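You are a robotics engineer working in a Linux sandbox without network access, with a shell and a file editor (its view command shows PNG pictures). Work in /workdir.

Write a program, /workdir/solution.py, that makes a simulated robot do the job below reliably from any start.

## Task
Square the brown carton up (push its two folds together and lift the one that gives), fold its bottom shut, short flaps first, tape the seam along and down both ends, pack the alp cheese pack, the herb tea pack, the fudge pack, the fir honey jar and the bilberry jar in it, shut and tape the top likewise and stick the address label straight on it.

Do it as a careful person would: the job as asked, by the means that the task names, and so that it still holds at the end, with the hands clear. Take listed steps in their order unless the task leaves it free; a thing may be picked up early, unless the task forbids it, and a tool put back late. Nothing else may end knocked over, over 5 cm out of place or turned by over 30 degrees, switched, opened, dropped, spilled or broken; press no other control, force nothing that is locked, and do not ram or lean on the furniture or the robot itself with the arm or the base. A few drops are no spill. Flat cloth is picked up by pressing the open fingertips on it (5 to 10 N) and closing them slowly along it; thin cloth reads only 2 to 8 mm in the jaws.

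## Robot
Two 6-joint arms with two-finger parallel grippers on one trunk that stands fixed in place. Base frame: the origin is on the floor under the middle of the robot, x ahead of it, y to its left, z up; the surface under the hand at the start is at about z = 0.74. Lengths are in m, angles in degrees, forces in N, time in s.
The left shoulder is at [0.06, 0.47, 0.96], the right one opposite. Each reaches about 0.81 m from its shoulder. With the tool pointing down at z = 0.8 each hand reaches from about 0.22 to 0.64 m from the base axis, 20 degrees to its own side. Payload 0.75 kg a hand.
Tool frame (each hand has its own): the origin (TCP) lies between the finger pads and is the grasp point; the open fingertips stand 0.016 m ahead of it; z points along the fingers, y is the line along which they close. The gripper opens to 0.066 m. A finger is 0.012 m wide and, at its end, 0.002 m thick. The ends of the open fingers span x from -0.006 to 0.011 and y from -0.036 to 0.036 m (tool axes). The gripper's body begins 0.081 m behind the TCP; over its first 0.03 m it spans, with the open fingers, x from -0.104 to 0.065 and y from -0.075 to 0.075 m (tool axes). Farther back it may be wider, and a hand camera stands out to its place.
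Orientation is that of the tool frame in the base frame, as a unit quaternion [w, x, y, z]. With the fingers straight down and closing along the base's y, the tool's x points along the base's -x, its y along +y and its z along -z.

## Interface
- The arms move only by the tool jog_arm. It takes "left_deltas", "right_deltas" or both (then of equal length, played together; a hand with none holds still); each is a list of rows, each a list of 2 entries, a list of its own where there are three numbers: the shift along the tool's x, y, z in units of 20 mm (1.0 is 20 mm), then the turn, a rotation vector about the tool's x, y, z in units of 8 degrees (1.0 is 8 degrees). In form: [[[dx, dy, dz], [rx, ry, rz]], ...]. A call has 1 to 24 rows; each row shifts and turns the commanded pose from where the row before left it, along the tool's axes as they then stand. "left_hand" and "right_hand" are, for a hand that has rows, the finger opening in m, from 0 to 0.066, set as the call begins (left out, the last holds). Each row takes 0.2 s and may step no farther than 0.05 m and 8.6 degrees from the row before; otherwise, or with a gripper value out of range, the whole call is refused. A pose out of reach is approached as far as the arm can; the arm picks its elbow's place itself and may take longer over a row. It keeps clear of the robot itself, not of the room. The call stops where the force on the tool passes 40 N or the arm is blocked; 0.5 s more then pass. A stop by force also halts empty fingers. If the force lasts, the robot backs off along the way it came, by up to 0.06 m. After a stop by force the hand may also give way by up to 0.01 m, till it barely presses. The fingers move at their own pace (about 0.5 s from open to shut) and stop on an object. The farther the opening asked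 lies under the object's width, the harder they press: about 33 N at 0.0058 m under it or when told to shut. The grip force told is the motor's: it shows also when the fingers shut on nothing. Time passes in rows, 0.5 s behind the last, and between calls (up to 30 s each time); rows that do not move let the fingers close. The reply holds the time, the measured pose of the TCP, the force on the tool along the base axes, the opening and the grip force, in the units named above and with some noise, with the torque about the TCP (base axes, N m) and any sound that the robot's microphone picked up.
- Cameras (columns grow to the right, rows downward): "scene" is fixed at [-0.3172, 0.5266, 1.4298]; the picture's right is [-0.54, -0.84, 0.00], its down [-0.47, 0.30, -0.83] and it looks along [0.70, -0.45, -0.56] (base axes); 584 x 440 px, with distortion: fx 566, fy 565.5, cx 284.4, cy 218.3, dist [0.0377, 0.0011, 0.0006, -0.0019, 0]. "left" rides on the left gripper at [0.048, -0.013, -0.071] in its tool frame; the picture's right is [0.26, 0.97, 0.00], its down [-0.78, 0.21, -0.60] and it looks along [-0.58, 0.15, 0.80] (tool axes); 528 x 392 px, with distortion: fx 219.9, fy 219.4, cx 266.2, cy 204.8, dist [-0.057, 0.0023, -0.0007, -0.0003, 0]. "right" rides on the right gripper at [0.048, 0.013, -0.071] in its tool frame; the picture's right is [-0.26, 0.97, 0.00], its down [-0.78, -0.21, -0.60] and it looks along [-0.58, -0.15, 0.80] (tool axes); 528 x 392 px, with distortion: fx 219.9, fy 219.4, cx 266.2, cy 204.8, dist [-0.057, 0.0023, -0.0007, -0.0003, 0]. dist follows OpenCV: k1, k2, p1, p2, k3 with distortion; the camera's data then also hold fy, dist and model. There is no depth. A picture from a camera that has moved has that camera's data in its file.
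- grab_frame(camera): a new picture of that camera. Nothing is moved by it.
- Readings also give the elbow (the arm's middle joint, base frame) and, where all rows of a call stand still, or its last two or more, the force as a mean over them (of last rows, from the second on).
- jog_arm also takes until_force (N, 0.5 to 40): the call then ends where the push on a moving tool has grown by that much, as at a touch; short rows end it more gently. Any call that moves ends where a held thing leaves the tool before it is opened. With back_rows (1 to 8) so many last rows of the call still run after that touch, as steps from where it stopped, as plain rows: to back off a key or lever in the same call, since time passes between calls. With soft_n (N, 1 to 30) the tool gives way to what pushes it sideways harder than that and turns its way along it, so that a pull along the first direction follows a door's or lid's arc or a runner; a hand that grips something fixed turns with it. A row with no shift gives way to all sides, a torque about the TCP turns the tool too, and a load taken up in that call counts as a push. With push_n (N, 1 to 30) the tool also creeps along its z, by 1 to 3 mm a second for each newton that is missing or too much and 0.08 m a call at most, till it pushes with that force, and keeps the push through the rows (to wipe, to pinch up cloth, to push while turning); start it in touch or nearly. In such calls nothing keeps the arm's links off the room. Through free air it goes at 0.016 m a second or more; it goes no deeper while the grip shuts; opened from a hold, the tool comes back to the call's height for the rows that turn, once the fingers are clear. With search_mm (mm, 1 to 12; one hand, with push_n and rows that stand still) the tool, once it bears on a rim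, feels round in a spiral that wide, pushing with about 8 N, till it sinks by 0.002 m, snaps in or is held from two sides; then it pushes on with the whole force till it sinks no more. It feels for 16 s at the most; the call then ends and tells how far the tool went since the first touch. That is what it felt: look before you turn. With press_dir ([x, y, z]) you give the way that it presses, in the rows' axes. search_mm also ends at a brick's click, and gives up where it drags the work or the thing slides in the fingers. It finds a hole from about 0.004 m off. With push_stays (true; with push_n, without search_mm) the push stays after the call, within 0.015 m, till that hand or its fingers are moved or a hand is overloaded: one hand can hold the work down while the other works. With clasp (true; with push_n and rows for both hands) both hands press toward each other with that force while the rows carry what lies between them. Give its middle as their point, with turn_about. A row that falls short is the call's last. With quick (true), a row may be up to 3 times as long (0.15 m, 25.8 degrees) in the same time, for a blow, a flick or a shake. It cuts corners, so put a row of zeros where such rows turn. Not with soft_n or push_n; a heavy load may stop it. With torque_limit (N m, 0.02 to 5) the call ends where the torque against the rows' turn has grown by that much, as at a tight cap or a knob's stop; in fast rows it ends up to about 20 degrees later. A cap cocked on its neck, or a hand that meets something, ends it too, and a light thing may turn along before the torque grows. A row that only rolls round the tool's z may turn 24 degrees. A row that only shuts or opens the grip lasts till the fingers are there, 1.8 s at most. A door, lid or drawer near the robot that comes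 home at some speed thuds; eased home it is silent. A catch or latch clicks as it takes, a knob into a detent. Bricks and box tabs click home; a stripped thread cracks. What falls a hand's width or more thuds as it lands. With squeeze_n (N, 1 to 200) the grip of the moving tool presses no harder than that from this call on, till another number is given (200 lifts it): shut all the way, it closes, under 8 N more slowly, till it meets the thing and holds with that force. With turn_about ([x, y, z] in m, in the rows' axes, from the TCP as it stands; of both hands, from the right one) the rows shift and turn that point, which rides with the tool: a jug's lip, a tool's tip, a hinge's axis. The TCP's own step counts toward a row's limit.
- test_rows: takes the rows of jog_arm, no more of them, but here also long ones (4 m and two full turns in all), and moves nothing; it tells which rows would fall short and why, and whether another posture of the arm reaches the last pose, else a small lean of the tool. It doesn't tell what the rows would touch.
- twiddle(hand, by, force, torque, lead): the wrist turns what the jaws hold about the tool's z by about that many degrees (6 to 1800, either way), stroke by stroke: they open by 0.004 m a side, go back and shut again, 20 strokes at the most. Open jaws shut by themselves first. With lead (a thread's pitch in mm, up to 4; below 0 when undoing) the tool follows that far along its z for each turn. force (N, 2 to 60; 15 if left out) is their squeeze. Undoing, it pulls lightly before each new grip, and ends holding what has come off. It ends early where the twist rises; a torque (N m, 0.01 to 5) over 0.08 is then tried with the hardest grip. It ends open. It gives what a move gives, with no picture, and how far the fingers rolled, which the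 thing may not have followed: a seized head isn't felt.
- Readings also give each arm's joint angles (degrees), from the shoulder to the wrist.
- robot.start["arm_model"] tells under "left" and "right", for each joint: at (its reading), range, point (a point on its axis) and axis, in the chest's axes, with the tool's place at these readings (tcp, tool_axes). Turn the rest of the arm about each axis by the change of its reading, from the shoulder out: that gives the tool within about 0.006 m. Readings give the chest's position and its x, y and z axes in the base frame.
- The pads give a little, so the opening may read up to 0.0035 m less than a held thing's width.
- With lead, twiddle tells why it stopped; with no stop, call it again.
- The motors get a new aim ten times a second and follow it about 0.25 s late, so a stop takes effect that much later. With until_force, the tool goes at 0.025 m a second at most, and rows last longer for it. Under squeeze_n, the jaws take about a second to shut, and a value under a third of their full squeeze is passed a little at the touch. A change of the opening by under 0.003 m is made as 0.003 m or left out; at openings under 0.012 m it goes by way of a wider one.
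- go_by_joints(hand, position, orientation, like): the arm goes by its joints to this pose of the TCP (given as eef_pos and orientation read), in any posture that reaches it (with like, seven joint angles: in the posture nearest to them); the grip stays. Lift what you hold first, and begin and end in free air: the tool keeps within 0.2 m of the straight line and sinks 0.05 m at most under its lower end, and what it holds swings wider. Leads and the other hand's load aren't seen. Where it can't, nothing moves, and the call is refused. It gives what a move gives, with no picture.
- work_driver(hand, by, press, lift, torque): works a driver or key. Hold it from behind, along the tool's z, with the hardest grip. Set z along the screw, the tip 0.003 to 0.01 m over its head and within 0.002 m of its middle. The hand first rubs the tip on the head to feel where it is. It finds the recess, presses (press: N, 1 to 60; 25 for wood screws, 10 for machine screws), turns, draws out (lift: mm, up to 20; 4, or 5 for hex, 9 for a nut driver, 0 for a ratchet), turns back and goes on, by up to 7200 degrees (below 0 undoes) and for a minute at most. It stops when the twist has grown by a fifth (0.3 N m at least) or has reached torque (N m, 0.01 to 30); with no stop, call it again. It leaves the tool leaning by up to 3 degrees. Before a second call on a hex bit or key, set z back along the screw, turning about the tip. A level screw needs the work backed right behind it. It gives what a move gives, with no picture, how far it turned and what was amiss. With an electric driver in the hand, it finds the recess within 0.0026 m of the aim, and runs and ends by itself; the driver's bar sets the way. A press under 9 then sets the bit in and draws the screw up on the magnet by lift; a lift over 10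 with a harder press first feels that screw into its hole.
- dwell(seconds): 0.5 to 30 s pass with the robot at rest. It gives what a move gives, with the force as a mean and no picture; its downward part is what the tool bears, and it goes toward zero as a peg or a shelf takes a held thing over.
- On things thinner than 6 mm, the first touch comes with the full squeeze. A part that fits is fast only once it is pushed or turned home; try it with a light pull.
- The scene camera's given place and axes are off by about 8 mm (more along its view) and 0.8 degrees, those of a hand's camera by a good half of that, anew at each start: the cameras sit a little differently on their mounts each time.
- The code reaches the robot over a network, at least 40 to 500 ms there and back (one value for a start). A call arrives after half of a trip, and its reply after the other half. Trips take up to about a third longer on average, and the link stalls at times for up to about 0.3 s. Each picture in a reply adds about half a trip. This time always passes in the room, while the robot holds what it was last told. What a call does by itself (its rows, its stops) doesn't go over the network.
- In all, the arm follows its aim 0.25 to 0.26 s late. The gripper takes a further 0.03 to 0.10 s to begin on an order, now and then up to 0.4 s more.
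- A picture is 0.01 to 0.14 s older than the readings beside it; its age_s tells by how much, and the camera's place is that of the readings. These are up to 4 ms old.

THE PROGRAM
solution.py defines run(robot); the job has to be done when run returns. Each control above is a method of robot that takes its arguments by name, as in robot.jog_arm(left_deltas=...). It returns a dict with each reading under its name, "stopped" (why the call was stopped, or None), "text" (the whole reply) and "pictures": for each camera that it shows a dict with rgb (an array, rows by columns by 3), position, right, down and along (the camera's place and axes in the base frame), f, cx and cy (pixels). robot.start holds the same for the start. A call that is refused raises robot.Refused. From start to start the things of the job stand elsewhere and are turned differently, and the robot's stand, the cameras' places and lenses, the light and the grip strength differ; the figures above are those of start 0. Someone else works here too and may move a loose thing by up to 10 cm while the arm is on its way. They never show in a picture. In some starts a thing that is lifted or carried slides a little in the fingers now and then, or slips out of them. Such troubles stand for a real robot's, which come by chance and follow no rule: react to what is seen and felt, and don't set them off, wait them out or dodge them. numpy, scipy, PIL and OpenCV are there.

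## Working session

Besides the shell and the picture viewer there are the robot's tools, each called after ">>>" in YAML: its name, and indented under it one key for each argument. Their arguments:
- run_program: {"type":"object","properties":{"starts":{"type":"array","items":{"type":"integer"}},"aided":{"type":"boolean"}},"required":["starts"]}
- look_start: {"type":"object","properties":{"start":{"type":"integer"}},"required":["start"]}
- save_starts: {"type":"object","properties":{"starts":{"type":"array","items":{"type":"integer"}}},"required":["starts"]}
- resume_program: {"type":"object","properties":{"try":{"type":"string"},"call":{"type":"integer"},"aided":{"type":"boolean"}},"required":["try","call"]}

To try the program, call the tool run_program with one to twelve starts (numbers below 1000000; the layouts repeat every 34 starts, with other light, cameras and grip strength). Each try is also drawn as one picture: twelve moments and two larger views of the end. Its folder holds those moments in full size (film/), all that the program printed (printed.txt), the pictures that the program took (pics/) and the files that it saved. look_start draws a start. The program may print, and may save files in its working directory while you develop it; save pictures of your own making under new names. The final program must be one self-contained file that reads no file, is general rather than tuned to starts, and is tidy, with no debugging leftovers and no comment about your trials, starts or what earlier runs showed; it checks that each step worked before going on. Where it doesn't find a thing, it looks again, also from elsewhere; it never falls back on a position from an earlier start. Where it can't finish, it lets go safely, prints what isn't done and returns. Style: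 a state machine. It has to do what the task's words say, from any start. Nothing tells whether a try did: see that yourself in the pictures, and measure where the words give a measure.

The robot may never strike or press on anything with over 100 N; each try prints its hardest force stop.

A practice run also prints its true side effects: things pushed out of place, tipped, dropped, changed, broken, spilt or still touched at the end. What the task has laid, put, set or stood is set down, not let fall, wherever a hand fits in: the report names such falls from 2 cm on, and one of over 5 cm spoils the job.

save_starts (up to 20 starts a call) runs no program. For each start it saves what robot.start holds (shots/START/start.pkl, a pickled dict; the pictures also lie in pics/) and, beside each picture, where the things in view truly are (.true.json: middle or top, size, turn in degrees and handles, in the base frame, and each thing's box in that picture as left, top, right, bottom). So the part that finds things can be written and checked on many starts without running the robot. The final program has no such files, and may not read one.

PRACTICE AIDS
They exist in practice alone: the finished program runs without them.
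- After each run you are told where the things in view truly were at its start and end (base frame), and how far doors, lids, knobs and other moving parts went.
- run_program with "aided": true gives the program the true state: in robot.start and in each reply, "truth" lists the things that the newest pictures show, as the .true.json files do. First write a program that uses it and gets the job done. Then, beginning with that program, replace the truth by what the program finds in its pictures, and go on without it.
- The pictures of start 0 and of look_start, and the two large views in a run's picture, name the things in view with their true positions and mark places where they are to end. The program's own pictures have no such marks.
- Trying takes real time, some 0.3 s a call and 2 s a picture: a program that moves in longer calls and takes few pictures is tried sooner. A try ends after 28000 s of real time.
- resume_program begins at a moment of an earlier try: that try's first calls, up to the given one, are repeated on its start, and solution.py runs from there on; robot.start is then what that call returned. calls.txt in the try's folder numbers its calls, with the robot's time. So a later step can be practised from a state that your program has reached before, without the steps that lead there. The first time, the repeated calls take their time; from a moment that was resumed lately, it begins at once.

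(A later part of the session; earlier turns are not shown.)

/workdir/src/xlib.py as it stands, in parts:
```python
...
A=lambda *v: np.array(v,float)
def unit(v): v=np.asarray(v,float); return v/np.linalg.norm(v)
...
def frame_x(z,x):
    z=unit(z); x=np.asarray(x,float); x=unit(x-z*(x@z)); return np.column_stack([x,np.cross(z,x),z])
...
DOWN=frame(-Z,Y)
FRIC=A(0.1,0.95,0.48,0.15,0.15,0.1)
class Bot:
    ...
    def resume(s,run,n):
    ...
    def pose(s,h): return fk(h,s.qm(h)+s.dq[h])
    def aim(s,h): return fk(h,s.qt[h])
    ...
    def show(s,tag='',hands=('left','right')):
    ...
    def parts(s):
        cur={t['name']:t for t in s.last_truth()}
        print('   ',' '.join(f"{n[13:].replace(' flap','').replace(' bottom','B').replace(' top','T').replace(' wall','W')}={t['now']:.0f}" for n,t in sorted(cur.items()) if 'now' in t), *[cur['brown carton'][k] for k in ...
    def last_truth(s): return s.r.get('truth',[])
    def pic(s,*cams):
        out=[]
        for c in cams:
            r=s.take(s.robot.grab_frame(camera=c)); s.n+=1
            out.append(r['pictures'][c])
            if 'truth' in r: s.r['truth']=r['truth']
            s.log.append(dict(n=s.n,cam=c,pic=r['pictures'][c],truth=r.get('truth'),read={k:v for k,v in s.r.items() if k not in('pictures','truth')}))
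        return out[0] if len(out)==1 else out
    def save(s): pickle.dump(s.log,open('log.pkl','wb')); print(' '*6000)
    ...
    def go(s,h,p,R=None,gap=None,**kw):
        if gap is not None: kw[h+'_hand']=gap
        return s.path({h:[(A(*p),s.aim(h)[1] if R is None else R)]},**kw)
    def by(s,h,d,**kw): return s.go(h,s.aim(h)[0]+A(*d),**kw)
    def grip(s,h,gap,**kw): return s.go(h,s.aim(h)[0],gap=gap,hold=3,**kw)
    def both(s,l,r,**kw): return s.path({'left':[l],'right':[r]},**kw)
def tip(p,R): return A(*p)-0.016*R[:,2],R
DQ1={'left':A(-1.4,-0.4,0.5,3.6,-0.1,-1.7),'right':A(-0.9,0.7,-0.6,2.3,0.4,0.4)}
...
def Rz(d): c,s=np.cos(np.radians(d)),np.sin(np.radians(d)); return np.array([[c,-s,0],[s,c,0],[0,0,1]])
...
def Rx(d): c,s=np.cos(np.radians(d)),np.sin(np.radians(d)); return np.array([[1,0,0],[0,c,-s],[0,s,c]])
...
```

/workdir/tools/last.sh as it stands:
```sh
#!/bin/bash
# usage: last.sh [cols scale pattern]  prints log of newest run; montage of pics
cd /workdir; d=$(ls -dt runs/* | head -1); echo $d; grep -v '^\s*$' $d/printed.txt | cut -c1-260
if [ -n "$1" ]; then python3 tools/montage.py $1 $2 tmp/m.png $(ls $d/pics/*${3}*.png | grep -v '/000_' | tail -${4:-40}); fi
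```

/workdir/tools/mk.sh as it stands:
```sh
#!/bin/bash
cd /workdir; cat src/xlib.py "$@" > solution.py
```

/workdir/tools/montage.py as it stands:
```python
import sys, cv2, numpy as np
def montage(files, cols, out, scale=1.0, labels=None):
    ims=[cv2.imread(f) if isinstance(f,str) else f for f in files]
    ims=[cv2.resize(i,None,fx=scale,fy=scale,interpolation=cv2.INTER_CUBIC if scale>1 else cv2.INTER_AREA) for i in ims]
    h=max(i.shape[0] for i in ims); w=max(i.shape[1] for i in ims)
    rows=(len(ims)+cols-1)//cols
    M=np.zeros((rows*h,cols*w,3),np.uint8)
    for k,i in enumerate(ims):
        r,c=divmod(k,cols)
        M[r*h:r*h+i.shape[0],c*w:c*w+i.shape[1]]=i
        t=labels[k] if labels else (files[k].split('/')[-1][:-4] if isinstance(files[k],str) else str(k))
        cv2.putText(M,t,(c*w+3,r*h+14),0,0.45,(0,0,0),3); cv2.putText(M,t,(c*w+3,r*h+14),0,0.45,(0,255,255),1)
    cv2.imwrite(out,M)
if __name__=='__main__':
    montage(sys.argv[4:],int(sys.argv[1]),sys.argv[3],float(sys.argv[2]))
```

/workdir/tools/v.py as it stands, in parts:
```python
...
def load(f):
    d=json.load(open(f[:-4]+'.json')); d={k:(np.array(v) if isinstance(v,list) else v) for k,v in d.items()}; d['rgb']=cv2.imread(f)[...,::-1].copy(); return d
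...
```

```bash
cd /workdir; tools/last.sh 4 0.75
```

```text
runs/009_start1
[2] (32, 30) |l p=[0.403 0.222 0.761] e=[3 -1 7] [-1 0 1] F=[-7 5 15] g=0.0 |r p=[0.385 -0.224 0.758] e=[-0 -1 -2] [-0 0 -0] F=[-3 -2 2] g=0.0
stopped: stopped in row 8 (left hand): the force on the tool passed its limit at 42 N (the readings are from after the stop); the
[3] in |l p=[0.407 0.215 0.76 ] e=[0 0 0] [0 0 0] F=[-1 0 4] g=0.0 |r p=[0.384 -0.212 0.755] e=[0 0 0] [0 0 0] F=[-4 -2 6] g=0.0 STOP
    backB=0 backW=178 leftB=0 leftT=0 leftW=2 rightB=-0 rightW=2 [0.419, 0.085, 0.742] -91.0 0
stopped: stopped in row 8 (left hand): the force on the tool passed its limit at 41 N (the readings are from after the stop); the
[6] 12 |l p=[0.411 0.216 0.759] e=[0 0 0] [0 0 0] F=[-4 31 24] g=0.0 |r p=[0.38 -0.21 0.776] e=[0 0 0] [0 0 0] F=[1 -23 -3] g=0.0 STOP
    backB=0 backW=178 leftB=0 leftT=0 leftW=2 rightB=-0 rightW=2 [0.42, 0.085, 0.748] -91.0 3
[9] 20 |l p=[0.411 0.216 0.759] e=[15 15 6] [0 -1 3] F=[-2 21 24] g=0.0 |r p=[0.384 -0.208 0.801] e=[4 -15 -10] [-1 0 -1] F=[-2 -20 -1] g=0.0
    backB=0 backW=178 leftB=0 leftT=0 leftW=2 rightB=-0 rightW=2 [0.421, 0.086, 0.756] -91.0 7
stopped: stopped in row 4 (left hand): the force on the tool passed its limit at 42 N (the readings are from after the stop); the
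[10] 30 |l p=[0.41 0.216 0.759] e=[0 0 0] [0 0 0] F=[-2 2 11] g=0.0 |r p=[0.39 -0.206 0.82 ] e=[0 0 0] [0 0 0] F=[2 -0 0] g=0.0 STOP
    backB=0 backW=178 leftB=0 leftT=0 leftW=2 rightB=-0 rightW=2 [0.422, 0.088, 0.761] -90.0 9
[11] 45 |l p=[0.413 0.222 0.759] e=[15 14 5] [1 -2 1] F=[-3 23 18] g=0.0 |r p=[0.395 -0.191 0.862] e=[12 -27 -10] [-2 -0 -2] F=[-3 -34 6] g=0.0
    backB=0 backW=178 leftB=0 leftT=0 leftW=2 rightB=-0 rightW=2 [0.426, 0.096, 0.774] -89.0 16
stopped: stopped in row 4 (right hand): the force on the tool passed its limit at 41 N (the readings are from after the stop); th
[12] 60 |l p=[0.414 0.224 0.759] e=[0 0 0] [0 0 0] F=[-4 2 6] g=0.0 |r p=[0.402 -0.187 0.875] e=[0 0 0] [0 0 0] F=[-0 -0 0] g=0.0 STOP
    backB=0 backW=178 frontB=0 leftB=0 leftT=0 leftW=2 rightB=-0 rightW=2 [0.429, 0.099, 0.777] -88.0 17
stopped: stopped in row 9 (right hand): the force on the tool passed its limit at 40 N (the readings are from after the stop); th
[15] 75 |l p=[0.418 0.231 0.759] e=[0 0 0] [0 0 0] F=[-3 3 5] g=0.0 |r p=[0.417 -0.177 0.888] e=[0 0 0] [0 0 0] F=[1 -0 -0] g=0.0 STOP
    backB=0 backW=178 frontB=0 leftB=0 leftT=0 leftW=2 rightB=-0 rightW=2 [0.436, 0.108, 0.781] -87.0 19
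stopped: stopped in row 8 (right hand): the force on the tool passed its limit at 40 N (the readings are from after the stop); th
[16] 90 |l p=[0.421 0.236 0.759] e=[0 0 0] [0 0 0] F=[1 0 1] g=0.0 |r p=[0.432 -0.168 0.899] e=[0 0 0] [0 0 0] F=[1 -1 0] g=0.0 STOP
    backB=0 backW=178 frontB=0 leftB=0 leftT=0 leftW=2 rightB=-0 rightW=2 [0.443, 0.114, 0.785] -85.0 21
stopped: stopped in row 20 (right hand): the force on the tool passed its limit at 40 N (the readings are from after the stop); t
[17] 100 |l p=[0.415 0.225 0.758] e=[0 0 0] [0 0 0] F=[-1 1 3] g=0.0 |r p=[0.413 -0.047 0.944] e=[0 0 0] [0 0 0] F=[2 2 -1] g=0.0 STOP
    backB=-1 backT=0 backW=178 leftB=0 leftT=0 leftW=2 rightB=1 rightW=2 [0.432, 0.122, 0.819] -87.0 41
[20] 90 |l p=[0.416 0.226 0.758] e=[1 2 0] [0 -1 -1] F=[-2 6 8] g=0.0 |r p=[0.397 -0.058 0.927] e=[12 -9 7] [1 0 -2] F=[2 -14 13] g=0.0
    backB=-1 backT=0 backW=178 leftB=0 leftT=0 leftW=2 rightB=1 rightW=2 [0.429, 0.119, 0.815] -89.0 38
[21] 80 |l p=[0.415 0.225 0.759] e=[0 0 1] [0 -1 -1] F=[-0 1 4] g=0.0 |r p=[0.384 -0.08 0.91 ] e=[-1 -2 -7] [-1 1 -0] F=[4 3 -3] g=0.0
    backB=-1 backW=178 frontB=0 leftB=0 leftT=0 leftW=2 rightB=1 rightW=2 [0.428, 0.113, 0.807] -90.0 33
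[22] 70 |l p=[0.415 0.224 0.759] e=[0 -0 1] [-0 -1 -1] F=[-1 -0 3] g=0.0 |r p=[0.383 -0.11 0.905] e=[-2 -3 -5] [-1 1 -0] F=[4 3 -3] g=0.0
    backB=-1 backW=178 frontB=0 leftB=0 leftT=0 leftW=2 rightB=1 rightW=2 [0.43, 0.109, 0.802] -88.0 30
[23] 60 |l p=[0.415 0.224 0.759] e=[0 -0 1] [-0 -1 -1] F=[-1 0 4] g=0.0 |r p=[0.384 -0.136 0.895] e=[-1 -3 -2] [-0 1 -0] F=[3 2 -1] g=0.0
    backB=-1 backW=178 frontB=0 leftB=0 leftT=0 leftW=2 rightB=1 rightW=2 [0.432, 0.106, 0.795] -88.0 27
    frontB=0 frontT=-0 leftB=0 leftT=0 leftW=2 rightB=0 rightW=2 [0.433, 0.095, 0.742] -87.0 0
    frontB=0 frontT=-0 leftB=0 leftT=0 leftW=2 rightB=0 rightW=2 [0.434, 0.095, 0.742] -87.0 0
```

View /workdir/tmp/m.png

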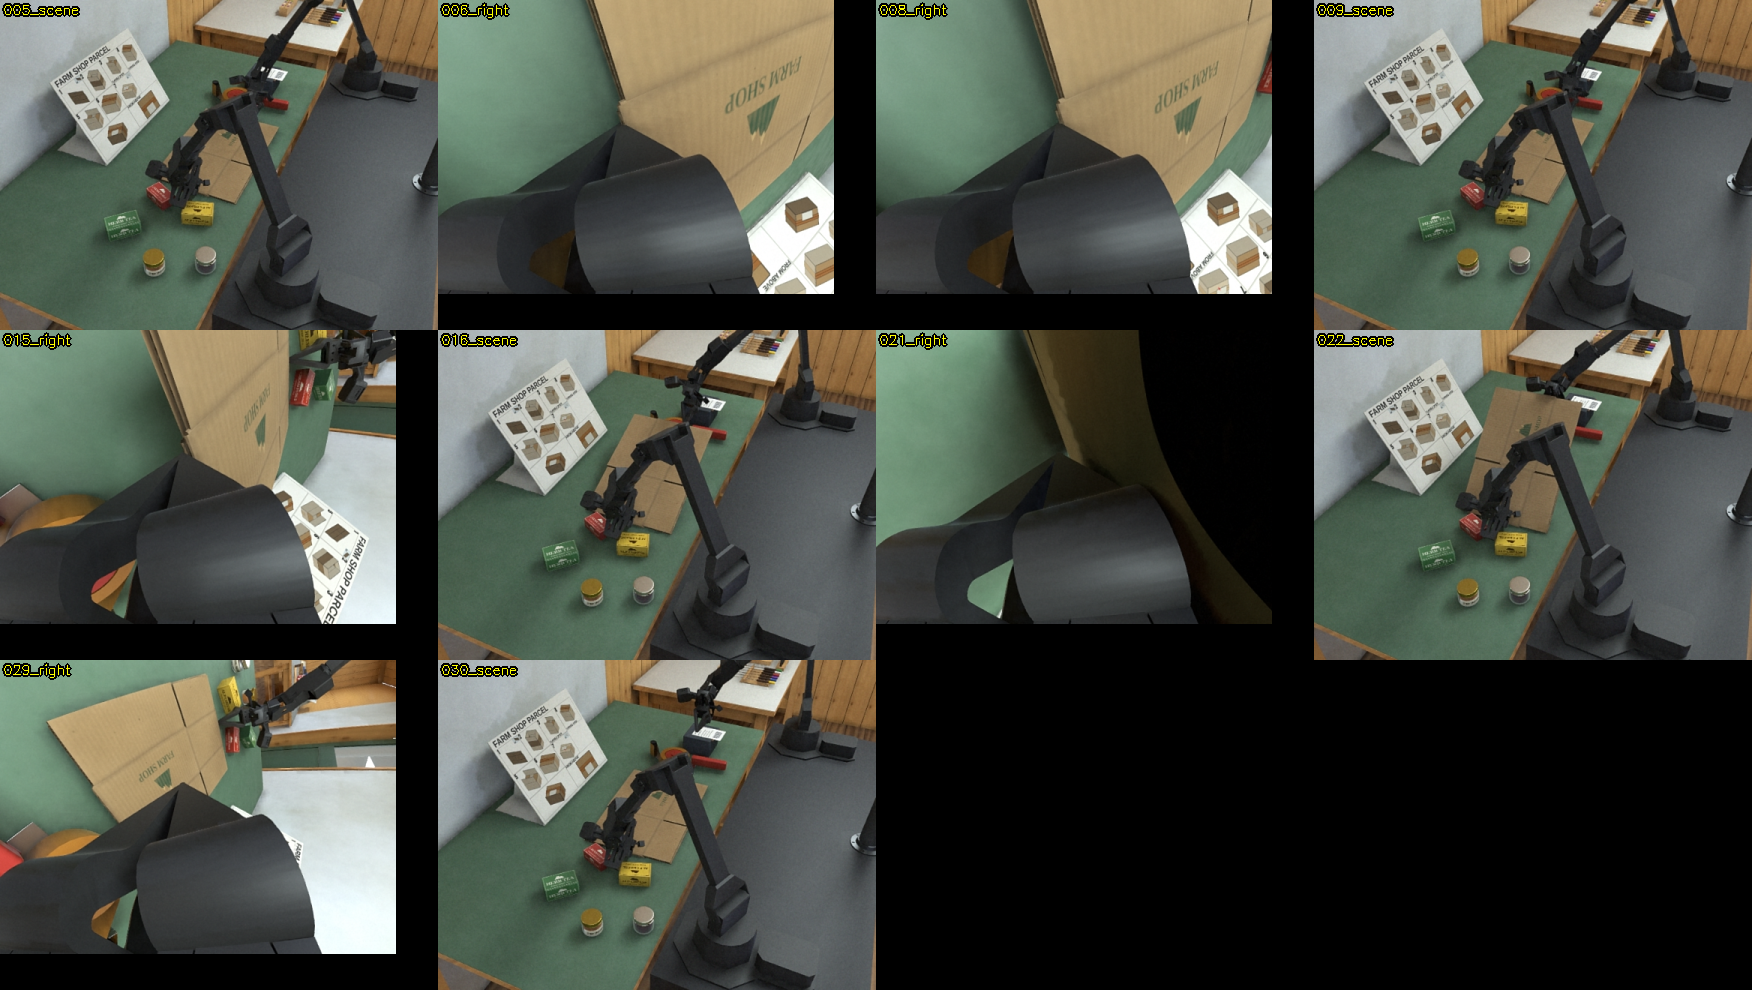

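```bash
cd /workdir; tail -3 runs/008_start1/calls.txt; cat > exp/e2.py <<'E'
def arc(a): return A(0,-np.cos(np.radians(a)),np.sin(np.radians(a)))
def run(robot):
    b=Bot(robot,DQ1)
    e=[e for e in pickle.load(open('/workdir/runs/008_start1/log.pkl','rb')) if 'qt' in e][-1]
    b.qt,b.dir,b.n=e['qt'],e['dir'],46; b.qc={h:b.qt[h]-b.dq[h]+FRIC*b.dir[h] for h in b.qt}
    pl,RL=b.pose('left'); pl0=b.aim('left')[0]
    pr,RR=b.pose('right'); t=pr+0.016*RR[:,2]; H=t-0.17*arc(10); print(H)
    for a,c in((20,0.012),(30,0.008),(45,0.004),(60,0.003),(75,0.003),(90,0.003),(100,0.003)):
        f=c/0.022
        b.both((pl+(pl0-pl)*f,RL),tip(H+arc(a)*(0.17-c)-A(0.009*f,0,0),Rx(30+a*0.3)@DOWN),hold=2,step=0.008); b.show(a); b.parts()
        if a in(60,100): b.pic('right','scene')
    for a in(90,80,70,60):
        b.go('right',*tip(H+arc(a)*0.168,Rx(60)@DOWN),hold=2,step=0.008); b.show(a); b.parts()
    b.by('right',(0,-0.1,0.05)); b.parts(); b.pic('right','scene')
    b.by('right',(0,0,0),hold=20); b.parts()
    b.save()
E
tools/mk.sh exp/e2.py
```

```text
46 69.8 s jog_arm
47 70.1 s grab_frame
48 70.5 s grab_frame
```

>>> resume_program:
  try: "008_start1"
  call: 46
  aided: true

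```text
start 1: the program ran to its end; ended at 103 s after 19 calls; force stops 1, the hardest at 43 N; side effects: none; picture: runs/010_start1/film.png
truly, at the start (base frame, m): brown carton middle [0.418, 0.085, 0.742], turned -90.0 degrees; alp cheese pack middle [0.353, 0.302, 0.761], turned 19.0 degrees; brown carton inside top [0.368, 0.085, 0.828], turned -90.0 degrees; herb tea pack middle [0.52, 0.42, 0.762], turned -135.0 degrees; fudge pack middle [0.486, 0.273, 0.756], turned 155.0 degrees; fir honey jar middle [0.382, 0.494, 0.764], turned -117.0 degrees; bilberry jar middle [0.268, 0.436, 0.764], turned 41.0 degrees; address label middle [0.393, -0.45, 0.815], turned -90.0 degrees; brown carton back bottom flap middle [0.319, -0.085, 0.752], turned to 0.0 degrees (shut 90.0, open 0.0); brown carton back wall middle [0.418, -0.085, 0.752], turned to 178.0 degrees (shut 90.0, open 0.0); brown carton front bottom flap middle [0.319, 0.085, 0.742], turned to 0.0 degrees (shut 90.0, open 0.0); brown carton left bottom flap middle [0.323, 0.12, 0.749], turned to 0.0 degrees (shut 90.0, open 0.0); brown carton left wall middle [0.418, 0.12, 0.749], turned to 2.0 degrees (shut 90.0, open 0.0); brown carton back top flap middle [0.517, -0.085, 0.752], turned to 0.0 degrees (shut 90.0, open 0.0); brown carton front top flap middle [0.517, 0.085, 0.742], turned to 0.0 degrees (shut 90.0, open 0.0); brown carton left top flap middle [0.513, 0.12, 0.749], turned to 0.0 degrees (shut 90.0, open 0.0)
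truly, at the end (base frame, m): brown carton middle [0.439, 0.046, 0.742], turned -91.0 degrees; alp cheese pack middle [0.352, 0.302, 0.761], turned 19.0 degrees; brown carton inside top [0.389, 0.047, 0.828], turned -91.0 degrees; herb tea pack middle [0.52, 0.42, 0.762], turned -135.0 degrees; fudge pack middle [0.487, 0.275, 0.756], turned 154.0 degrees; fir honey jar middle [0.382, 0.494, 0.764], turned -117.0 degrees; bilberry jar middle [0.268, 0.436, 0.764], turned 41.0 degrees; address label middle [0.393, -0.45, 0.815], turned -90.0 degrees; brown carton left wall middle [0.441, 0.136, 0.823], turned to 68.1 degrees (shut 90.0, open 0.0); brown carton left bottom flap middle [0.346, 0.138, 0.823], turned to 0.2 degrees (shut 90.0, open 0.0); brown carton left top flap middle [0.536, 0.133, 0.823], turned to 0.1 degrees (shut 90.0, open 0.0); brown carton right wall middle [0.435, -0.108, 0.822], turned to 68.1 degrees (shut 90.0, open 0.0); brown carton right bottom flap middle [0.34, -0.105, 0.822], turned to 0.0 degrees (shut 90.0, open 0.0); brown carton front bottom flap middle [0.34, 0.048, 0.742], turned to 0.7 degrees (shut 90.0, open 0.0); red tape gun middle [0.432, -0.293, 0.769], turned 5.0 degrees; brown carton back wall middle [0.437, -0.017, 0.903], turned to 111.9 degrees (shut 90.0, open 0.0)
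truly, parts that move: brown carton back bottom flap turns from 90 (shut) to 0 (open) degrees: 0 at the start, 0 to 0.1 on the way, 0.1 at the end; brown carton back wall turns from 90 (shut) to 0 (open) degrees: 178 at the start, 50.7 to 178 on the way, 111.9 at the end; brown carton front bottom flap turns from 90 (shut) to 0 (open) degrees: 0 at the start, 0 to 0.7 on the way, 0.7 at the end; brown carton left bottom flap turns from 90 (shut) to 0 (open) degrees: 0 at the start, 0 to 0.2 on the way, 0.2 at the end; brown carton left wall turns from 90 (shut) to 0 (open) degrees: 2 at the start, 2 to 129.3 on the way, 68.1 at the end; brown carton back top flap turns from 90 (shut) to 0 (open) degrees: 0 at the start, 0 to 0.2 on the way, 0.2 at the end; brown carton front top flap turns from 90 (shut) to 0 (open) degrees: 0 at the start, 0 to 0.2 on the way, 0.1 at the end; brown carton left top flap turns from 90 (shut) to 0 (open) degrees: 0 at the start, 0 to 0.2 on the way, 0.1 at the end
```

```bash
cd /workdir; tools/last.sh 3 0.8
```

```text
runs/010_start1
[ 0.4003 -0.0171  0.7389]
[47] 20 |l p=[0.42 0.233 0.755] e=[5 13 1] [0 -0 1] F=[4 11 3] g=0.0 |r p=[0.401 -0.187 0.802] e=[5 -12 -4] [-1 -1 -1] F=[4 -12 -1] g=0.0
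    backB=0 backW=163 frontB=1 frontT=0 leftB=0 leftT=0 leftW=17 [0.44, 0.104, 0.742] -89.0 1
[48] 30 |l p=[0.419 0.233 0.755] e=[2 9 1] [0 -0 0] F=[-0 8 -2] g=0.0 |r p=[0.402 -0.177 0.829] e=[5 -10 -4] [-1 -0 -1] F=[-1 -9 -3] g=0.0
    backB=0 backW=153 frontB=1 frontT=0 leftB=0 leftT=0 leftW=27 [0.44, 0.104, 0.742] -89.0 0
[49] 45 |l p=[0.42 0.234 0.757] e=[1 6 3] [-0 -0 -0] F=[-2 5 -2] g=0.0 |r p=[0.401 -0.151 0.868] e=[2 -6 -0] [-0 -0 -1] F=[-1 -5 -2] g=0.0
    backB=0 backW=136 frontB=1 frontT=0 leftB=0 leftT=0 leftW=44 [0.44, 0.103, 0.743] -89.0 1
[50] 60 |l p=[0.422 0.234 0.758] e=[2 5 4] [-0 -0 -0] F=[-2 4 -2] g=0.0 |r p=[0.401 -0.116 0.897] e=[2 -3 3] [-0 -1 -0] F=[-1 -4 -1] g=0.0
    backB=0 backT=0 backW=120 frontB=1 frontT=0 leftB=0 leftT=0 leftW=60 [0.441, 0.103, 0.744] -89.0 1
[53] 75 |l p=[0.423 0.234 0.759] e=[3 5 4] [-0 -0 -0] F=[-2 5 -2] g=0.0 |r p=[0.402 -0.076 0.914] e=[3 -3 4] [0 -0 -0] F=[-3 -6 5] g=0.0
    backB=0 backW=104 frontB=1 leftB=0 leftT=0 leftW=76 rightB=0 rightW=76 [0.443, 0.102, 0.745] -89.0 1
[54] 90 |l p=[0.426 0.237 0.759] e=[6 8 5] [-0 0 1] F=[0 8 -1] g=0.0 |r p=[0.404 -0.036 0.917] e=[5 -5 3] [0 -0 -1] F=[-3 -10 6] g=0.0
    backB=0 backW=81 frontB=1 leftB=0 leftT=0 leftW=99 rightB=0 rightW=99 [0.444, 0.072, 0.745] -91.0 1
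[55] 100 |l p=[0.426 0.237 0.759] e=[6 8 5] [-0 -0 1] F=[1 10 -2] g=0.0 |r p=[0.407 -0.012 0.905] e=[8 -10 -7] [-1 -0 -1] F=[-5 -14 1] g=0.0
    backB=0 backT=0 backW=51 frontB=1 leftB=0 leftT=0 leftW=129 rightB=0 rightW=129 [0.435, 0.02, 0.762] -91.0 5
[58] 90 |l p=[0.423 0.232 0.76 ] e=[3 2 5] [-0 -0 0] F=[0 1 -2] g=0.0 |r p=[0.401 -0.033 0.912] e=[0 -2 -3] [-0 0 -0] F=[4 3 -1] g=0.0
    backB=0 backW=70 leftB=0 leftT=0 leftW=110 rightB=0 rightT=0 rightW=110 [0.438, 0.046, 0.745] -91.0 2
[59] 80 |l p=[0.423 0.23 0.76 ] e=[3 1 6] [-0 -0 -0] F=[0 0 -1] g=0.0 |r p=[0.4 -0.059 0.917] e=[-0 1 4] [0 -0 -0] F=[4 3 2] g=0.0
    backB=0 backW=81 leftB=0 leftT=0 leftW=99 rightB=0 rightT=0 rightW=99 [0.438, 0.046, 0.742] -91.0 0
[60] 70 |l p=[0.423 0.23 0.761] e=[3 1 6] [-0 -0 -0] F=[0 -0 -1] g=0.0 |r p=[0.399 -0.084 0.919] e=[-1 4 14] [1 -1 -0] F=[2 3 6] g=0.0
    backB=0 backW=89 leftB=0 leftT=0 leftW=91 rightB=0 rightT=0 rightW=91 [0.438, 0.046, 0.742] -91.0 0
[61] 60 |l p=[0.423 0.23 0.761] e=[4 1 6] [-0 -0 -0] F=[1 0 -1] g=0.0 |r p=[0.402 -0.111 0.917] e=[2 4 24] [2 -1 -0] F=[0 0 13] g=0.0
    backB=0 backW=98 leftB=0 leftT=0 leftW=82 rightB=0 rightT=0 rightW=82 [0.439, 0.046, 0.742] -91.0 0
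    backW=112 frontB=1 leftB=0 leftT=0 leftW=68 rightB=0 rightW=68 [0.439, 0.046, 0.742] -91.0 0
    backW=112 frontB=1 leftB=0 leftT=0 leftW=68 rightB=0 rightW=68 [0.439, 0.046, 0.742] -91.0 0
```

View /workdir/tmp/m.png

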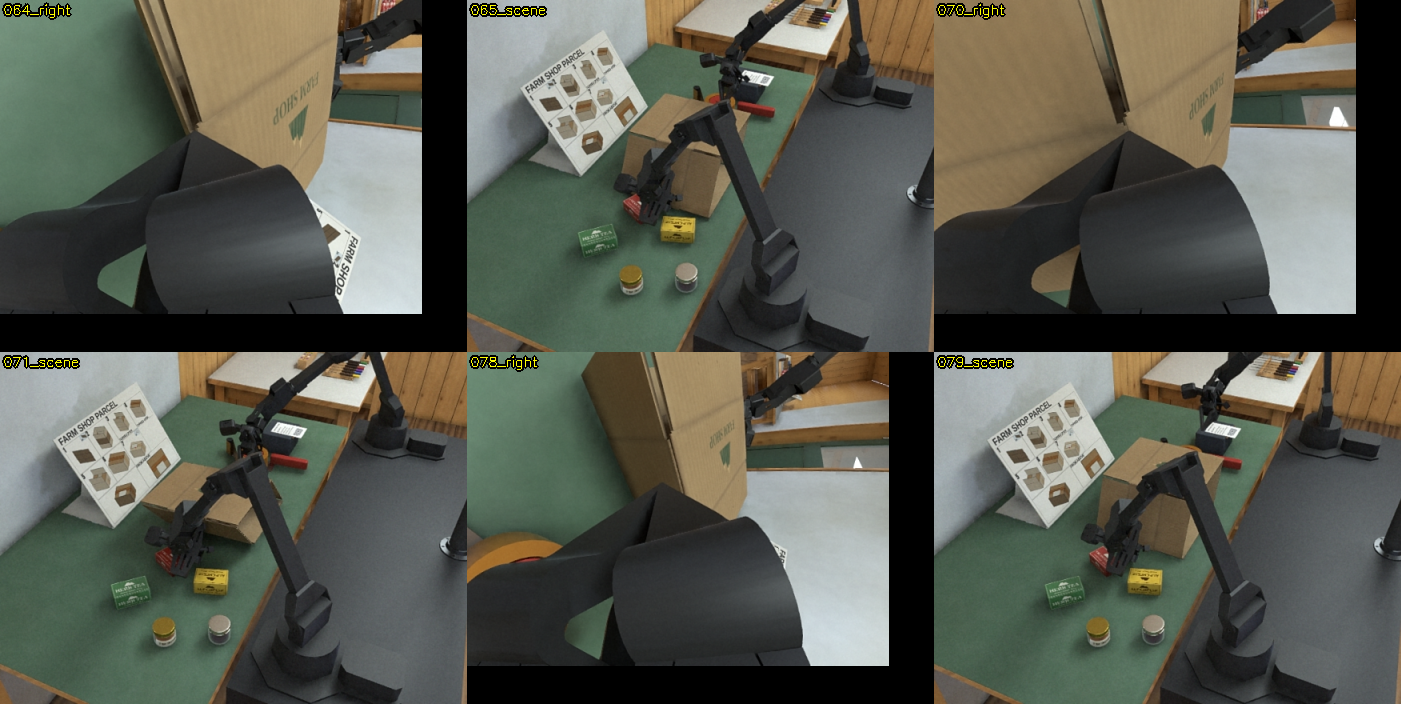

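```bash
cd /workdir; cat > exp/e4.py <<'E'
def run(robot):
    b=Bot(robot,DQ1)
    G=Rz(5.5); hc=A(0.34,-0.318,0.769)   # handle middle
    R=G@DOWN; g=hc+G@A(0.035,0,-0.004)
    b.both((A(0.35,0.3,1.0),DOWN),(g+A(0,0,0.1),R),hold=1,free=True,right_hand=0.05); b.pic('right')
    b.go('right',g,hold=2,step=0.015); b.show('at',['right']); b.pic('right')
    b.grip('right',0.0); b.show('grip',['right']); b.pic('right'); print(b.truth.get('red tape gun'), b.r['right_finger_force'])
    b.by('right',(0,0,0.03),step=0.01,hold=2); b.show('lift',['right']); b.pic('right'); print(b.truth.get('red tape gun'))
    b.by('right',(0,0,0.2),step=0.02,hold=2); b.show('lift',['right']); b.pic('right','scene'); print(b.truth.get('red tape gun'))
    b.by('right',(0,0,0),hold=15); b.pic('right'); print(b.truth.get('red tape gun'))
    b.save()
E
tools/mk.sh exp/e4.py
```

```text
(no output)
```

>>> run_program:
  starts: [1]
  aided: true

```text
start 1: the program ran to its end; ended at 20 s after 13 calls; force stops 0; side effects: w tape gun is still touched; picture: runs/011_start1/film.png
truly, at the start (base frame, m): brown carton middle [0.418, 0.085, 0.742], turned -90.0 degrees; alp cheese pack middle [0.353, 0.302, 0.761], turned 19.0 degrees; brown carton inside top [0.368, 0.085, 0.828], turned -90.0 degrees; herb tea pack middle [0.52, 0.42, 0.762], turned -135.0 degrees; fudge pack middle [0.486, 0.273, 0.756], turned 155.0 degrees; fir honey jar middle [0.382, 0.494, 0.764], turned -117.0 degrees; bilberry jar middle [0.268, 0.436, 0.764], turned 41.0 degrees; address label middle [0.393, -0.45, 0.815], turned -90.0 degrees; brown carton back bottom flap middle [0.319, -0.085, 0.752], turned to 0.0 degrees (shut 90.0, open 0.0); brown carton back wall middle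 [0.418, -0.085, 0.752], turned to 178.0 degrees (shut 90.0, open 0.0); brown carton front bottom flap middle [0.319, 0.085, 0.742], turned to 0.0 degrees (shut 90.0, open 0.0); brown carton left bottom flap middle [0.323, 0.12, 0.749], turned to 0.0 degrees (shut 90.0, open 0.0); brown carton left wall middle [0.418, 0.12, 0.749], turned to 2.0 degrees (shut 90.0, open 0.0); brown carton back top flap middle [0.517, -0.085, 0.752], turned to 0.0 degrees (shut 90.0, open 0.0); brown carton front top flap middle [0.517, 0.085, 0.742], turned to 0.0 degrees (shut 90.0, open 0.0); brown carton left top flap middle [0.513, 0.12, 0.749], turned to 0.0 degrees (shut 90.0, open 0.0)
truly, at the end (base frame, m): brown carton middle [0.418, 0.085, 0.742], turned -90.0 degrees; alp cheese pack middle [0.353, 0.302, 0.761], turned 19.0 degrees; brown carton inside top [0.368, 0.085, 0.828], turned -90.0 degrees; herb tea pack middle [0.52, 0.42, 0.762], turned -135.0 degrees; fudge pack middle [0.486, 0.273, 0.756], turned 155.0 degrees; fir honey jar middle [0.382, 0.494, 0.764], turned -117.0 degrees; bilberry jar middle [0.268, 0.436, 0.764], turned 41.0 degrees; address label middle [0.393, -0.45, 0.815], turned -90.0 degrees; red tape gun middle [0.412, -0.297, 0.933], turned 6.0 degrees; label feeder middle [0.419, -0.45, 0.777], turned -90.0 degrees; brown carton left bottom flap middle [0.323, 0.12, 0.749], turned to 0.0 degrees (shut 90.0, open 0.0); brown carton left wall middle [0.418, 0.12, 0.749], turned to 2.0 degrees (shut 90.0, open 0.0); brown carton right wall middle [0.418, -0.12, 0.745], turned to 2.0 degrees (shut 90.0, open 0.0); brown carton right bottom flap middle [0.323, -0.12, 0.745], turned to -0.0 degrees (shut 90.0, open 0.0); brown carton front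 bottom flap middle [0.319, 0.085, 0.742], turned to 0.0 degrees (shut 90.0, open 0.0); brown carton back wall middle [0.418, -0.085, 0.752], turned to 178.0 degrees (shut 90.0, open 0.0)
truly, parts that move: brown carton back bottom flap turns from 90 (shut) to 0 (open) degrees: 0 at the start, 0 to 0 on the way, 0 at the end; brown carton back wall turns from 90 (shut) to 0 (open) degrees: 178 at the start, 178 to 178 on the way, 178 at the end; brown carton front bottom flap turns from 90 (shut) to 0 (open) degrees: 0 at the start, 0 to 0 on the way, 0 at the end; brown carton left bottom flap turns from 90 (shut) to 0 (open) degrees: 0 at the start, 0 to 0 on the way, 0 at the end; brown carton left wall turns from 90 (shut) to 0 (open) degrees: 2 at the start, 2 to 2 on the way, 2 at the end; brown carton back top flap turns from 90 (shut) to 0 (open) degrees: 0 at the start, 0 to 0 on the way, 0 at the end; brown carton front top flap turns from 90 (shut) to 0 (open) degrees: 0 at the start, 0 to 0 on the way, 0 at the end; brown carton left top flap turns from 90 (shut) to 0 (open) degrees: 0 at the start, 0 to 0 on the way, 0 at the end
```

```bash
cd /workdir; tools/last.sh 4 0.8
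```

```text
runs/011_start1
[3] at |r p=[0.374 -0.315 0.764] e=[-1 -0 -1] [0 0 0] F=[1 1 2] g=0.0499
[5] grip |r p=[0.374 -0.316 0.763] e=[-1 -1 -2] [0 0 0] F=[1 -0 5] g=0.0218
{'name': 'red tape gun', 'centre': [0.432, -0.293, 0.769], 'size': [0.307, 0.125, 0.058], 'yaw': 5.0, 'tilt': 0, 'foot_top_z': [0.74, 0.798], 'handles': [[0.34, -0.319, 0.769]]} 29.8
[7] lift |r p=[0.373 -0.316 0.79 ] e=[-1 -1 -5] [-0 1 0] F=[-1 -1 -6] g=0.0218
{'name': 'red tape gun', 'centre': [0.432, -0.293, 0.787], 'size': [0.307, 0.125, 0.058], 'yaw': 6.0, 'tilt': 7, 'foot_top_z': [0.738, 0.836], 'handles': [[0.342, -0.32, 0.8]]}
[9] lift |r p=[0.375 -0.317 0.99 ] e=[-0 -2 -5] [-0 1 0] F=[-0 0 -7] g=0.0218
{'name': 'red tape gun', 'centre': [0.411, -0.298, 0.931], 'size': [0.307, 0.125, 0.058], 'yaw': 6.0, 'tilt': 60, 'foot_top_z': [0.783, 1.079], 'handles': [[0.367, -0.32, 1.012]]}
{'name': 'red tape gun', 'centre': [0.412, -0.297, 0.933], 'size': [0.307, 0.125, 0.058], 'yaw': 6.0, 'tilt': 60, 'foot_top_z': [0.786, 1.081], 'handles': [[0.367, -0.32, 1.014]]}
```

View /workdir/tmp/m.png

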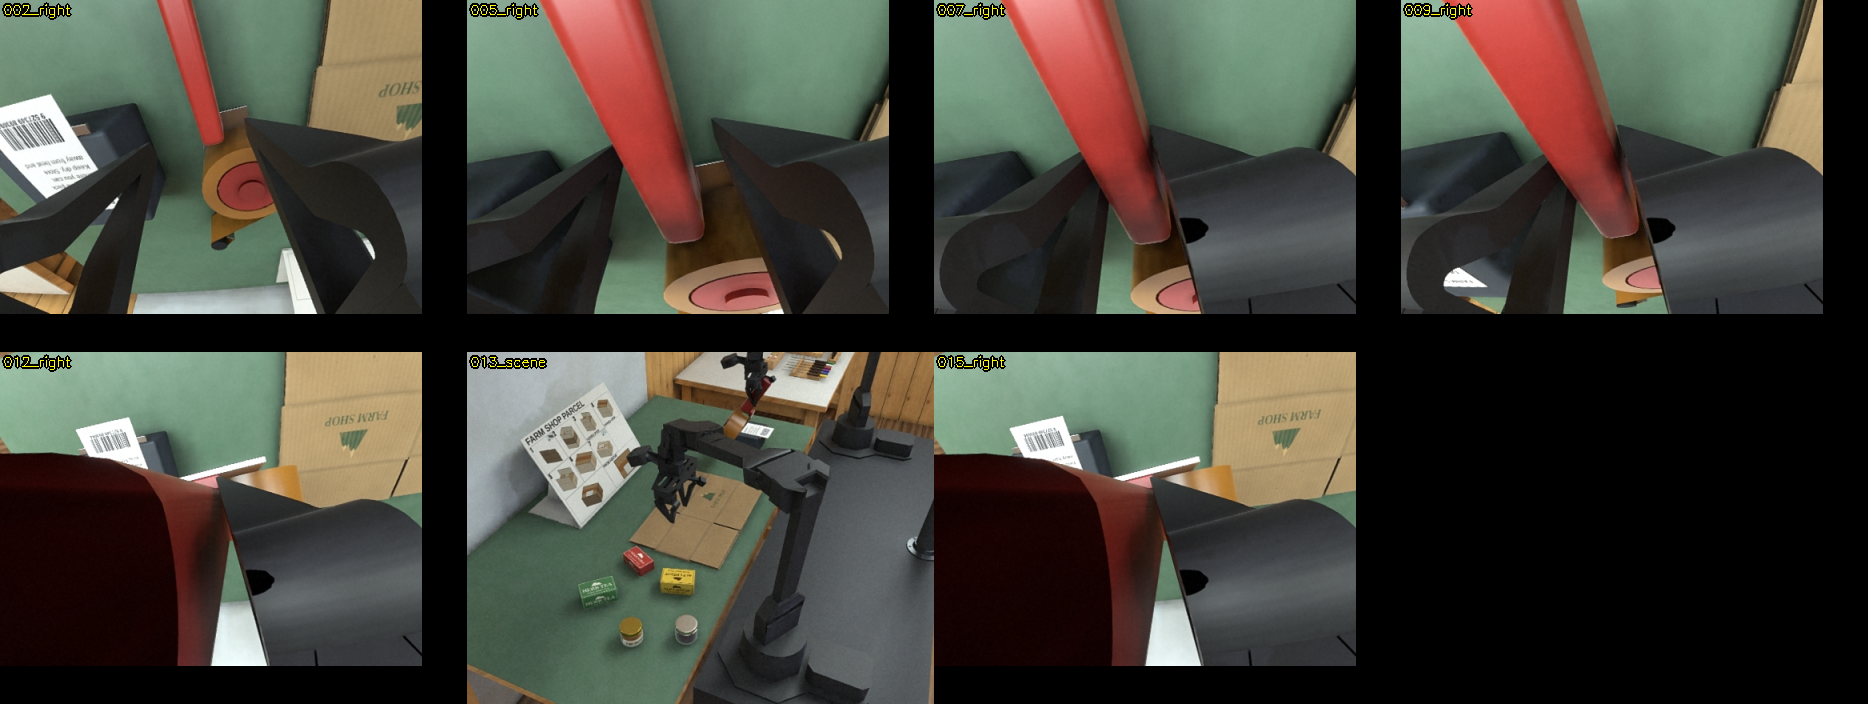

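```bash
cd /workdir; cat >> src/xlib.py <<'E'
def gun_true(b,h='right'):
    t=[t for t in b.last_truth() if t['name']=='red tape gun']
    if not t: return None
    t=t[0]; c=A(*t['centre']); v=c-A(*t['handles'][0]); y=b.pose(h)[1][:,1]*b.gsign
    R=Rot.align_vectors([unit(v),y],[unit((0.094,0.0163,0)),Y],weights=[10,1])[0].as_matrix()
    return c-R@A(-0.141,0.051,0),R
def gun_rel(b,h='right'):
    g=gun_true(b,h)
    if g is None: return None
    p,R=b.pose(h); return R.T@(g[0]-p),R.T@g[1]
def gun_show(b,h='right'):
    g=gun_true(b,h)
    if g: r=gun_rel(b,h); print('    roller',g[0].round(3),'nose',g[1][:,0].round(2),'axis',g[1][:,2].round(2),'in tool',r[0].round(3),'beta',np.degrees(np.arctan2(r[1][2,0],-r[1][0,0]*b.gsign)).round(0))
def tool_for(rel,p,Rg): R=Rg@rel[1].T; return A(*p)-R@rel[0],R
E
cat > exp/e5.py <<'E'
def GR(lean): return Rx(lean)@np.column_stack([-Z,Y,X])   # lean>0: handle toward -y (leading)
def run(robot):
    b=Bot(robot,DQ1).resume('011_start1',12); b.gsign=1
    b.pic('right','scene'); gun_show(b); rel=gun_rel(b)
    RL=Rx(-30)@frame_x(-Z,Y)
    b.both(tip((0.36,0.10,0.80),RL),tool_for(rel,(0.33,-0.2,0.83),GR(0)),hold=2,free=True,step=0.02); b.pic('right'); gun_show(b); rel=gun_rel(b)
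    b.both(tip((0.36,0.10,0.746),RL),tool_for(rel,(0.33,-0.03,0.80),GR(15)),hold=2,step=0.02); b.show(); gun_show(b); b.pic('left','scene')
    for z in(0.775,0.768,0.763,0.758):
        b.go('right',*tool_for(rel,(0.33,-0.03,z),GR(15)),hold=3,step=0.005); b.show(z); gun_show(b)
    b.pic('left')
    for y in(-0.05,-0.08,-0.12,-0.16):
        b.go('right',*tool_for(rel,(0.33,y,0.758),GR(15)),hold=2,step=0.005); b.show(y); gun_show(b)
    b.pic('left','scene')
    for z in(0.78,0.81):
        b.go('right',*tool_for(rel,(0.33,-0.17,z),GR(15)),hold=2,step=0.005); b.show(z); gun_show(b)
    b.pic('left','scene')
    b.save()
E
tools/mk.sh exp/e5.py
```

```text
(no output)
```

>>> resume_program:
  try: "011_start1"
  call: 12
  aided: true

```text
start 1: the program ran to its end; ended at 53 s after 22 calls; force stops 0; side effects: w carton left is still touched; w carton left bottom is still touched; w tape gun is still touched; picture: runs/012_start1/film.png
truly, at the start (base frame, m): brown carton middle [0.418, 0.085, 0.742], turned -90.0 degrees; alp cheese pack middle [0.353, 0.302, 0.761], turned 19.0 degrees; brown carton inside top [0.368, 0.085, 0.828], turned -90.0 degrees; herb tea pack middle [0.52, 0.42, 0.762], turned -135.0 degrees; fudge pack middle [0.486, 0.273, 0.756], turned 155.0 degrees; fir honey jar middle [0.382, 0.494, 0.764], turned -117.0 degrees; bilberry jar middle [0.268, 0.436, 0.764], turned 41.0 degrees; address label middle [0.393, -0.45, 0.815], turned -90.0 degrees; brown carton back bottom flap middle [0.319, -0.085, 0.752], turned to 0.0 degrees (shut 90.0, open 0.0); brown carton back wall middle [0.418, -0.085, 0.752], turned to 178.0 degrees (shut 90.0, open 0.0); brown carton front bottom flap middle [0.319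, 0.085, 0.742], turned to 0.0 degrees (shut 90.0, open 0.0); brown carton left bottom flap middle [0.323, 0.12, 0.749], turned to 0.0 degrees (shut 90.0, open 0.0); brown carton left wall middle [0.418, 0.12, 0.749], turned to 2.0 degrees (shut 90.0, open 0.0); brown carton back top flap middle [0.517, -0.085, 0.752], turned to 0.0 degrees (shut 90.0, open 0.0); brown carton front top flap middle [0.517, 0.085, 0.742], turned to 0.0 degrees (shut 90.0, open 0.0); brown carton left top flap middle [0.513, 0.12, 0.749], turned to 0.0 degrees (shut 90.0, open 0.0)
truly, at the end (base frame, m): brown carton middle [0.423, 0.078, 0.742], turned -90.0 degrees; alp cheese pack middle [0.353, 0.302, 0.761], turned 19.0 degrees; brown carton inside top [0.374, 0.078, 0.828], turned -90.0 degrees; herb tea pack middle [0.52, 0.42, 0.762], turned -135.0 degrees; fudge pack middle [0.486, 0.273, 0.756], turned 155.0 degrees; fir honey jar middle [0.382, 0.494, 0.764], turned -117.0 degrees; bilberry jar middle [0.268, 0.436, 0.764], turned 41.0 degrees; address label middle [0.393, -0.45, 0.815], turned -90.0 degrees; brown carton left bottom flap middle [0.328, 0.113, 0.748], turned to 0.4 degrees (shut 90.0, open 0.0); brown carton front bottom flap middle [0.324, 0.078, 0.742], turned to -0.0 degrees (shut 90.0, open 0.0); brown carton left wall middle [0.423, 0.113, 0.749], turned to 2.0 degrees (shut 90.0, open 0.0); red tape gun middle [0.33, -0.159, 0.955], turned 87.0 degrees; brown carton left top flap middle [0.518, 0.113, 0.749], turned to 0.0 degrees (shut 90.0, open 0.0); brown carton front top flap middle [0.522, 0.078, 0.742], turned to 0.0 degrees (shut 90.0, open 0.0); brown carton back bottom flap middle [0.325, -0.092, 0.751], turned to 0.4 degrees (shut 90.0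, open 0.0); brown carton back wall middle [0.424, -0.092, 0.752], turned to 178.0 degrees (shut 90.0, open 0.0)
truly, parts that move: brown carton back bottom flap turns from 90 (shut) to 0 (open) degrees: 0 at the start, 0 to 0.5 on the way, 0.4 at the end; brown carton back wall turns from 90 (shut) to 0 (open) degrees: 178 at the start, 178 to 178 on the way, 178 at the end; brown carton front bottom flap turns from 90 (shut) to 0 (open) degrees: 0 at the start, 0 to 0 on the way, -0 at the end; brown carton left bottom flap turns from 90 (shut) to 0 (open) degrees: 0 at the start, 0 to 0.4 on the way, 0.4 at the end; brown carton left wall turns from 90 (shut) to 0 (open) degrees: 2 at the start, 2 to 2 on the way, 2 at the end; brown carton back top flap turns from 90 (shut) to 0 (open) degrees: 0 at the start, 0 to 0 on the way, 0 at the end; brown carton front top flap turns from 90 (shut) to 0 (open) degrees: 0 at the start, 0 to 0 on the way, 0 at the end; brown carton left top flap turns from 90 (shut) to 0 (open) degrees: 0 at the start, 0 to 0 on the way, 0 at the end
```

```bash
cd /workdir; tools/last.sh 3 1.0 '' 7
```

```text
runs/012_start1
    roller [ 0.488 -0.338  0.81 ] nose [ 0.5   0.07 -0.86] axis [0.86 0.08 0.5 ] in tool [-0.111 -0.032  0.181] beta 60.0
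    roller [ 0.328 -0.205  0.827] nose [-0.01 -0.01 -1.  ] axis [ 1.   -0.   -0.01] in tool [-0.108 -0.034  0.182] beta 60.0
[17] |l p=[0.362 0.104 0.769] e=[2 -4 9] [-1 -0 0] F=[-5 7 15] g=0.066 |r p=[0.329 -0.049 1.007] e=[2 0 -6] [-1 0 -0] F=[-5 -6 -6] g=0.0218
    roller [ 0.332 -0.032  0.796] nose [-0.    0.25 -0.97] axis [ 1.   -0.01 -0.  ] in tool [-0.107 -0.032  0.181] beta 60.0
[20] 0.775 |l p=[0.363 0.104 0.769] e=[3 -4 9] [-1 -1 0] F=[-5 7 16] g=0.066 |r p=[0.329 -0.049 0.982] e=[2 0 -6] [-1 0 -0] F=[2 1 -3] g=0.0218
    roller [ 0.331 -0.032  0.771] nose [-0.    0.25 -0.97] axis [ 1.   -0.01 -0.  ] in tool [-0.107 -0.032  0.181] beta 60.0
[21] 0.768 |l p=[0.363 0.104 0.769] e=[3 -4 9] [-1 -1 0] F=[-4 7 15] g=0.066 |r p=[0.328 -0.049 0.977] e=[2 -0 -5] [-1 0 -0] F=[3 2 4] g=0.0218
    roller [ 0.33  -0.035  0.765] nose [-0.    0.23 -0.97] axis [ 1.   -0.01 -0.  ] in tool [-0.107 -0.033  0.18 ] beta 60.0
[22] 0.763 |l p=[0.363 0.104 0.769] e=[3 -4 9] [-1 -1 0] F=[-5 8 16] g=0.066 |r p=[0.327 -0.048 0.976] e=[0 1 -0] [-0 0 -0] F=[5 4 12] g=0.0218
    roller [ 0.331 -0.031  0.765] nose [ 0.01  0.25 -0.97] axis [ 1.   -0.01  0.01] in tool [-0.109 -0.034  0.179] beta 59.0
[23] 0.758 |l p=[0.363 0.104 0.769] e=[3 -4 9] [-1 -1 0] F=[-5 8 17] g=0.066 |r p=[0.326 -0.047 0.976] e=[-0 2 4] [0 0 -0] F=[5 3 14] g=0.0218
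    roller [ 0.331 -0.029  0.766] nose [ 0.01  0.25 -0.97] axis [ 1.   -0.01  0.01] in tool [-0.109 -0.034  0.178] beta 59.0
[25] -0.05 |l p=[0.363 0.104 0.769] e=[3 -4 9] [-1 -1 0] F=[-5 8 18] g=0.066 |r p=[0.324 -0.067 0.976] e=[-2 2 4] [1 0 0] F=[5 6 4] g=0.0218
    roller [ 0.329 -0.047  0.766] nose [ 0.01  0.26 -0.97] axis [1.   0.   0.01] in tool [-0.109 -0.034  0.179] beta 59.0
[26] -0.08 |l p=[0.363 0.103 0.769] e=[3 -5 9] [-1 -1 0] F=[-5 7 17] g=0.066 |r p=[0.324 -0.097 0.977] e=[-3 2 5] [1 0 0] F=[5 5 4] g=0.0218
    roller [ 0.329 -0.075  0.765] nose [ 0.01  0.27 -0.96] axis [1.   0.   0.01] in tool [-0.109 -0.034  0.179] beta 59.0
[27] -0.12 |l p=[0.364 0.103 0.769] e=[4 -5 9] [-1 -1 -0] F=[-4 7 17] g=0.066 |r p=[0.325 -0.137 0.977] e=[-1 2 6] [1 0 0] F=[4 5 4] g=0.0218
    roller [ 0.332 -0.115  0.766] nose [ 0.02  0.27 -0.96] axis [ 1.   -0.    0.02] in tool [-0.11  -0.034  0.179] beta 59.0
[28] -0.16 |l p=[0.364 0.103 0.769] e=[4 -5 9] [-1 -1 -0] F=[-4 7 17] g=0.066 |r p=[0.325 -0.175 0.978] e=[-1 4 6] [1 -0 0] F=[4 4 3] g=0.0218
    roller [ 0.332 -0.153  0.766] nose [ 0.02  0.27 -0.96] axis [ 1.   -0.    0.02] in tool [-0.109 -0.034  0.18 ] beta 59.0
[31] 0.78 |l p=[0.364 0.103 0.769] e=[4 -5 9] [-1 -1 -0] F=[-4 7 17] g=0.066 |r p=[0.327 -0.189 0.99 ] e=[0 0 -4] [-1 1 -0] F=[-1 0 -7] g=0.0218
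    roller [ 0.331 -0.174  0.777] nose [ 0.01  0.24 -0.97] axis [ 1.   -0.01  0.01] in tool [-0.11  -0.035  0.179] beta 59.0
[32] 0.81 |l p=[0.364 0.103 0.769] e=[4 -5 9] [-1 -1 -0] F=[-4 6 17] g=0.066 |r p=[0.327 -0.19 1.019] e=[0 -1 -5] [-1 0 -0] F=[-0 -0 -7] g=0.0218
    roller [ 0.331 -0.174  0.806] nose [ 0.01  0.24 -0.97] axis [ 1.   -0.    0.01] in tool [-0.109 -0.035  0.18 ] beta 59.0
```

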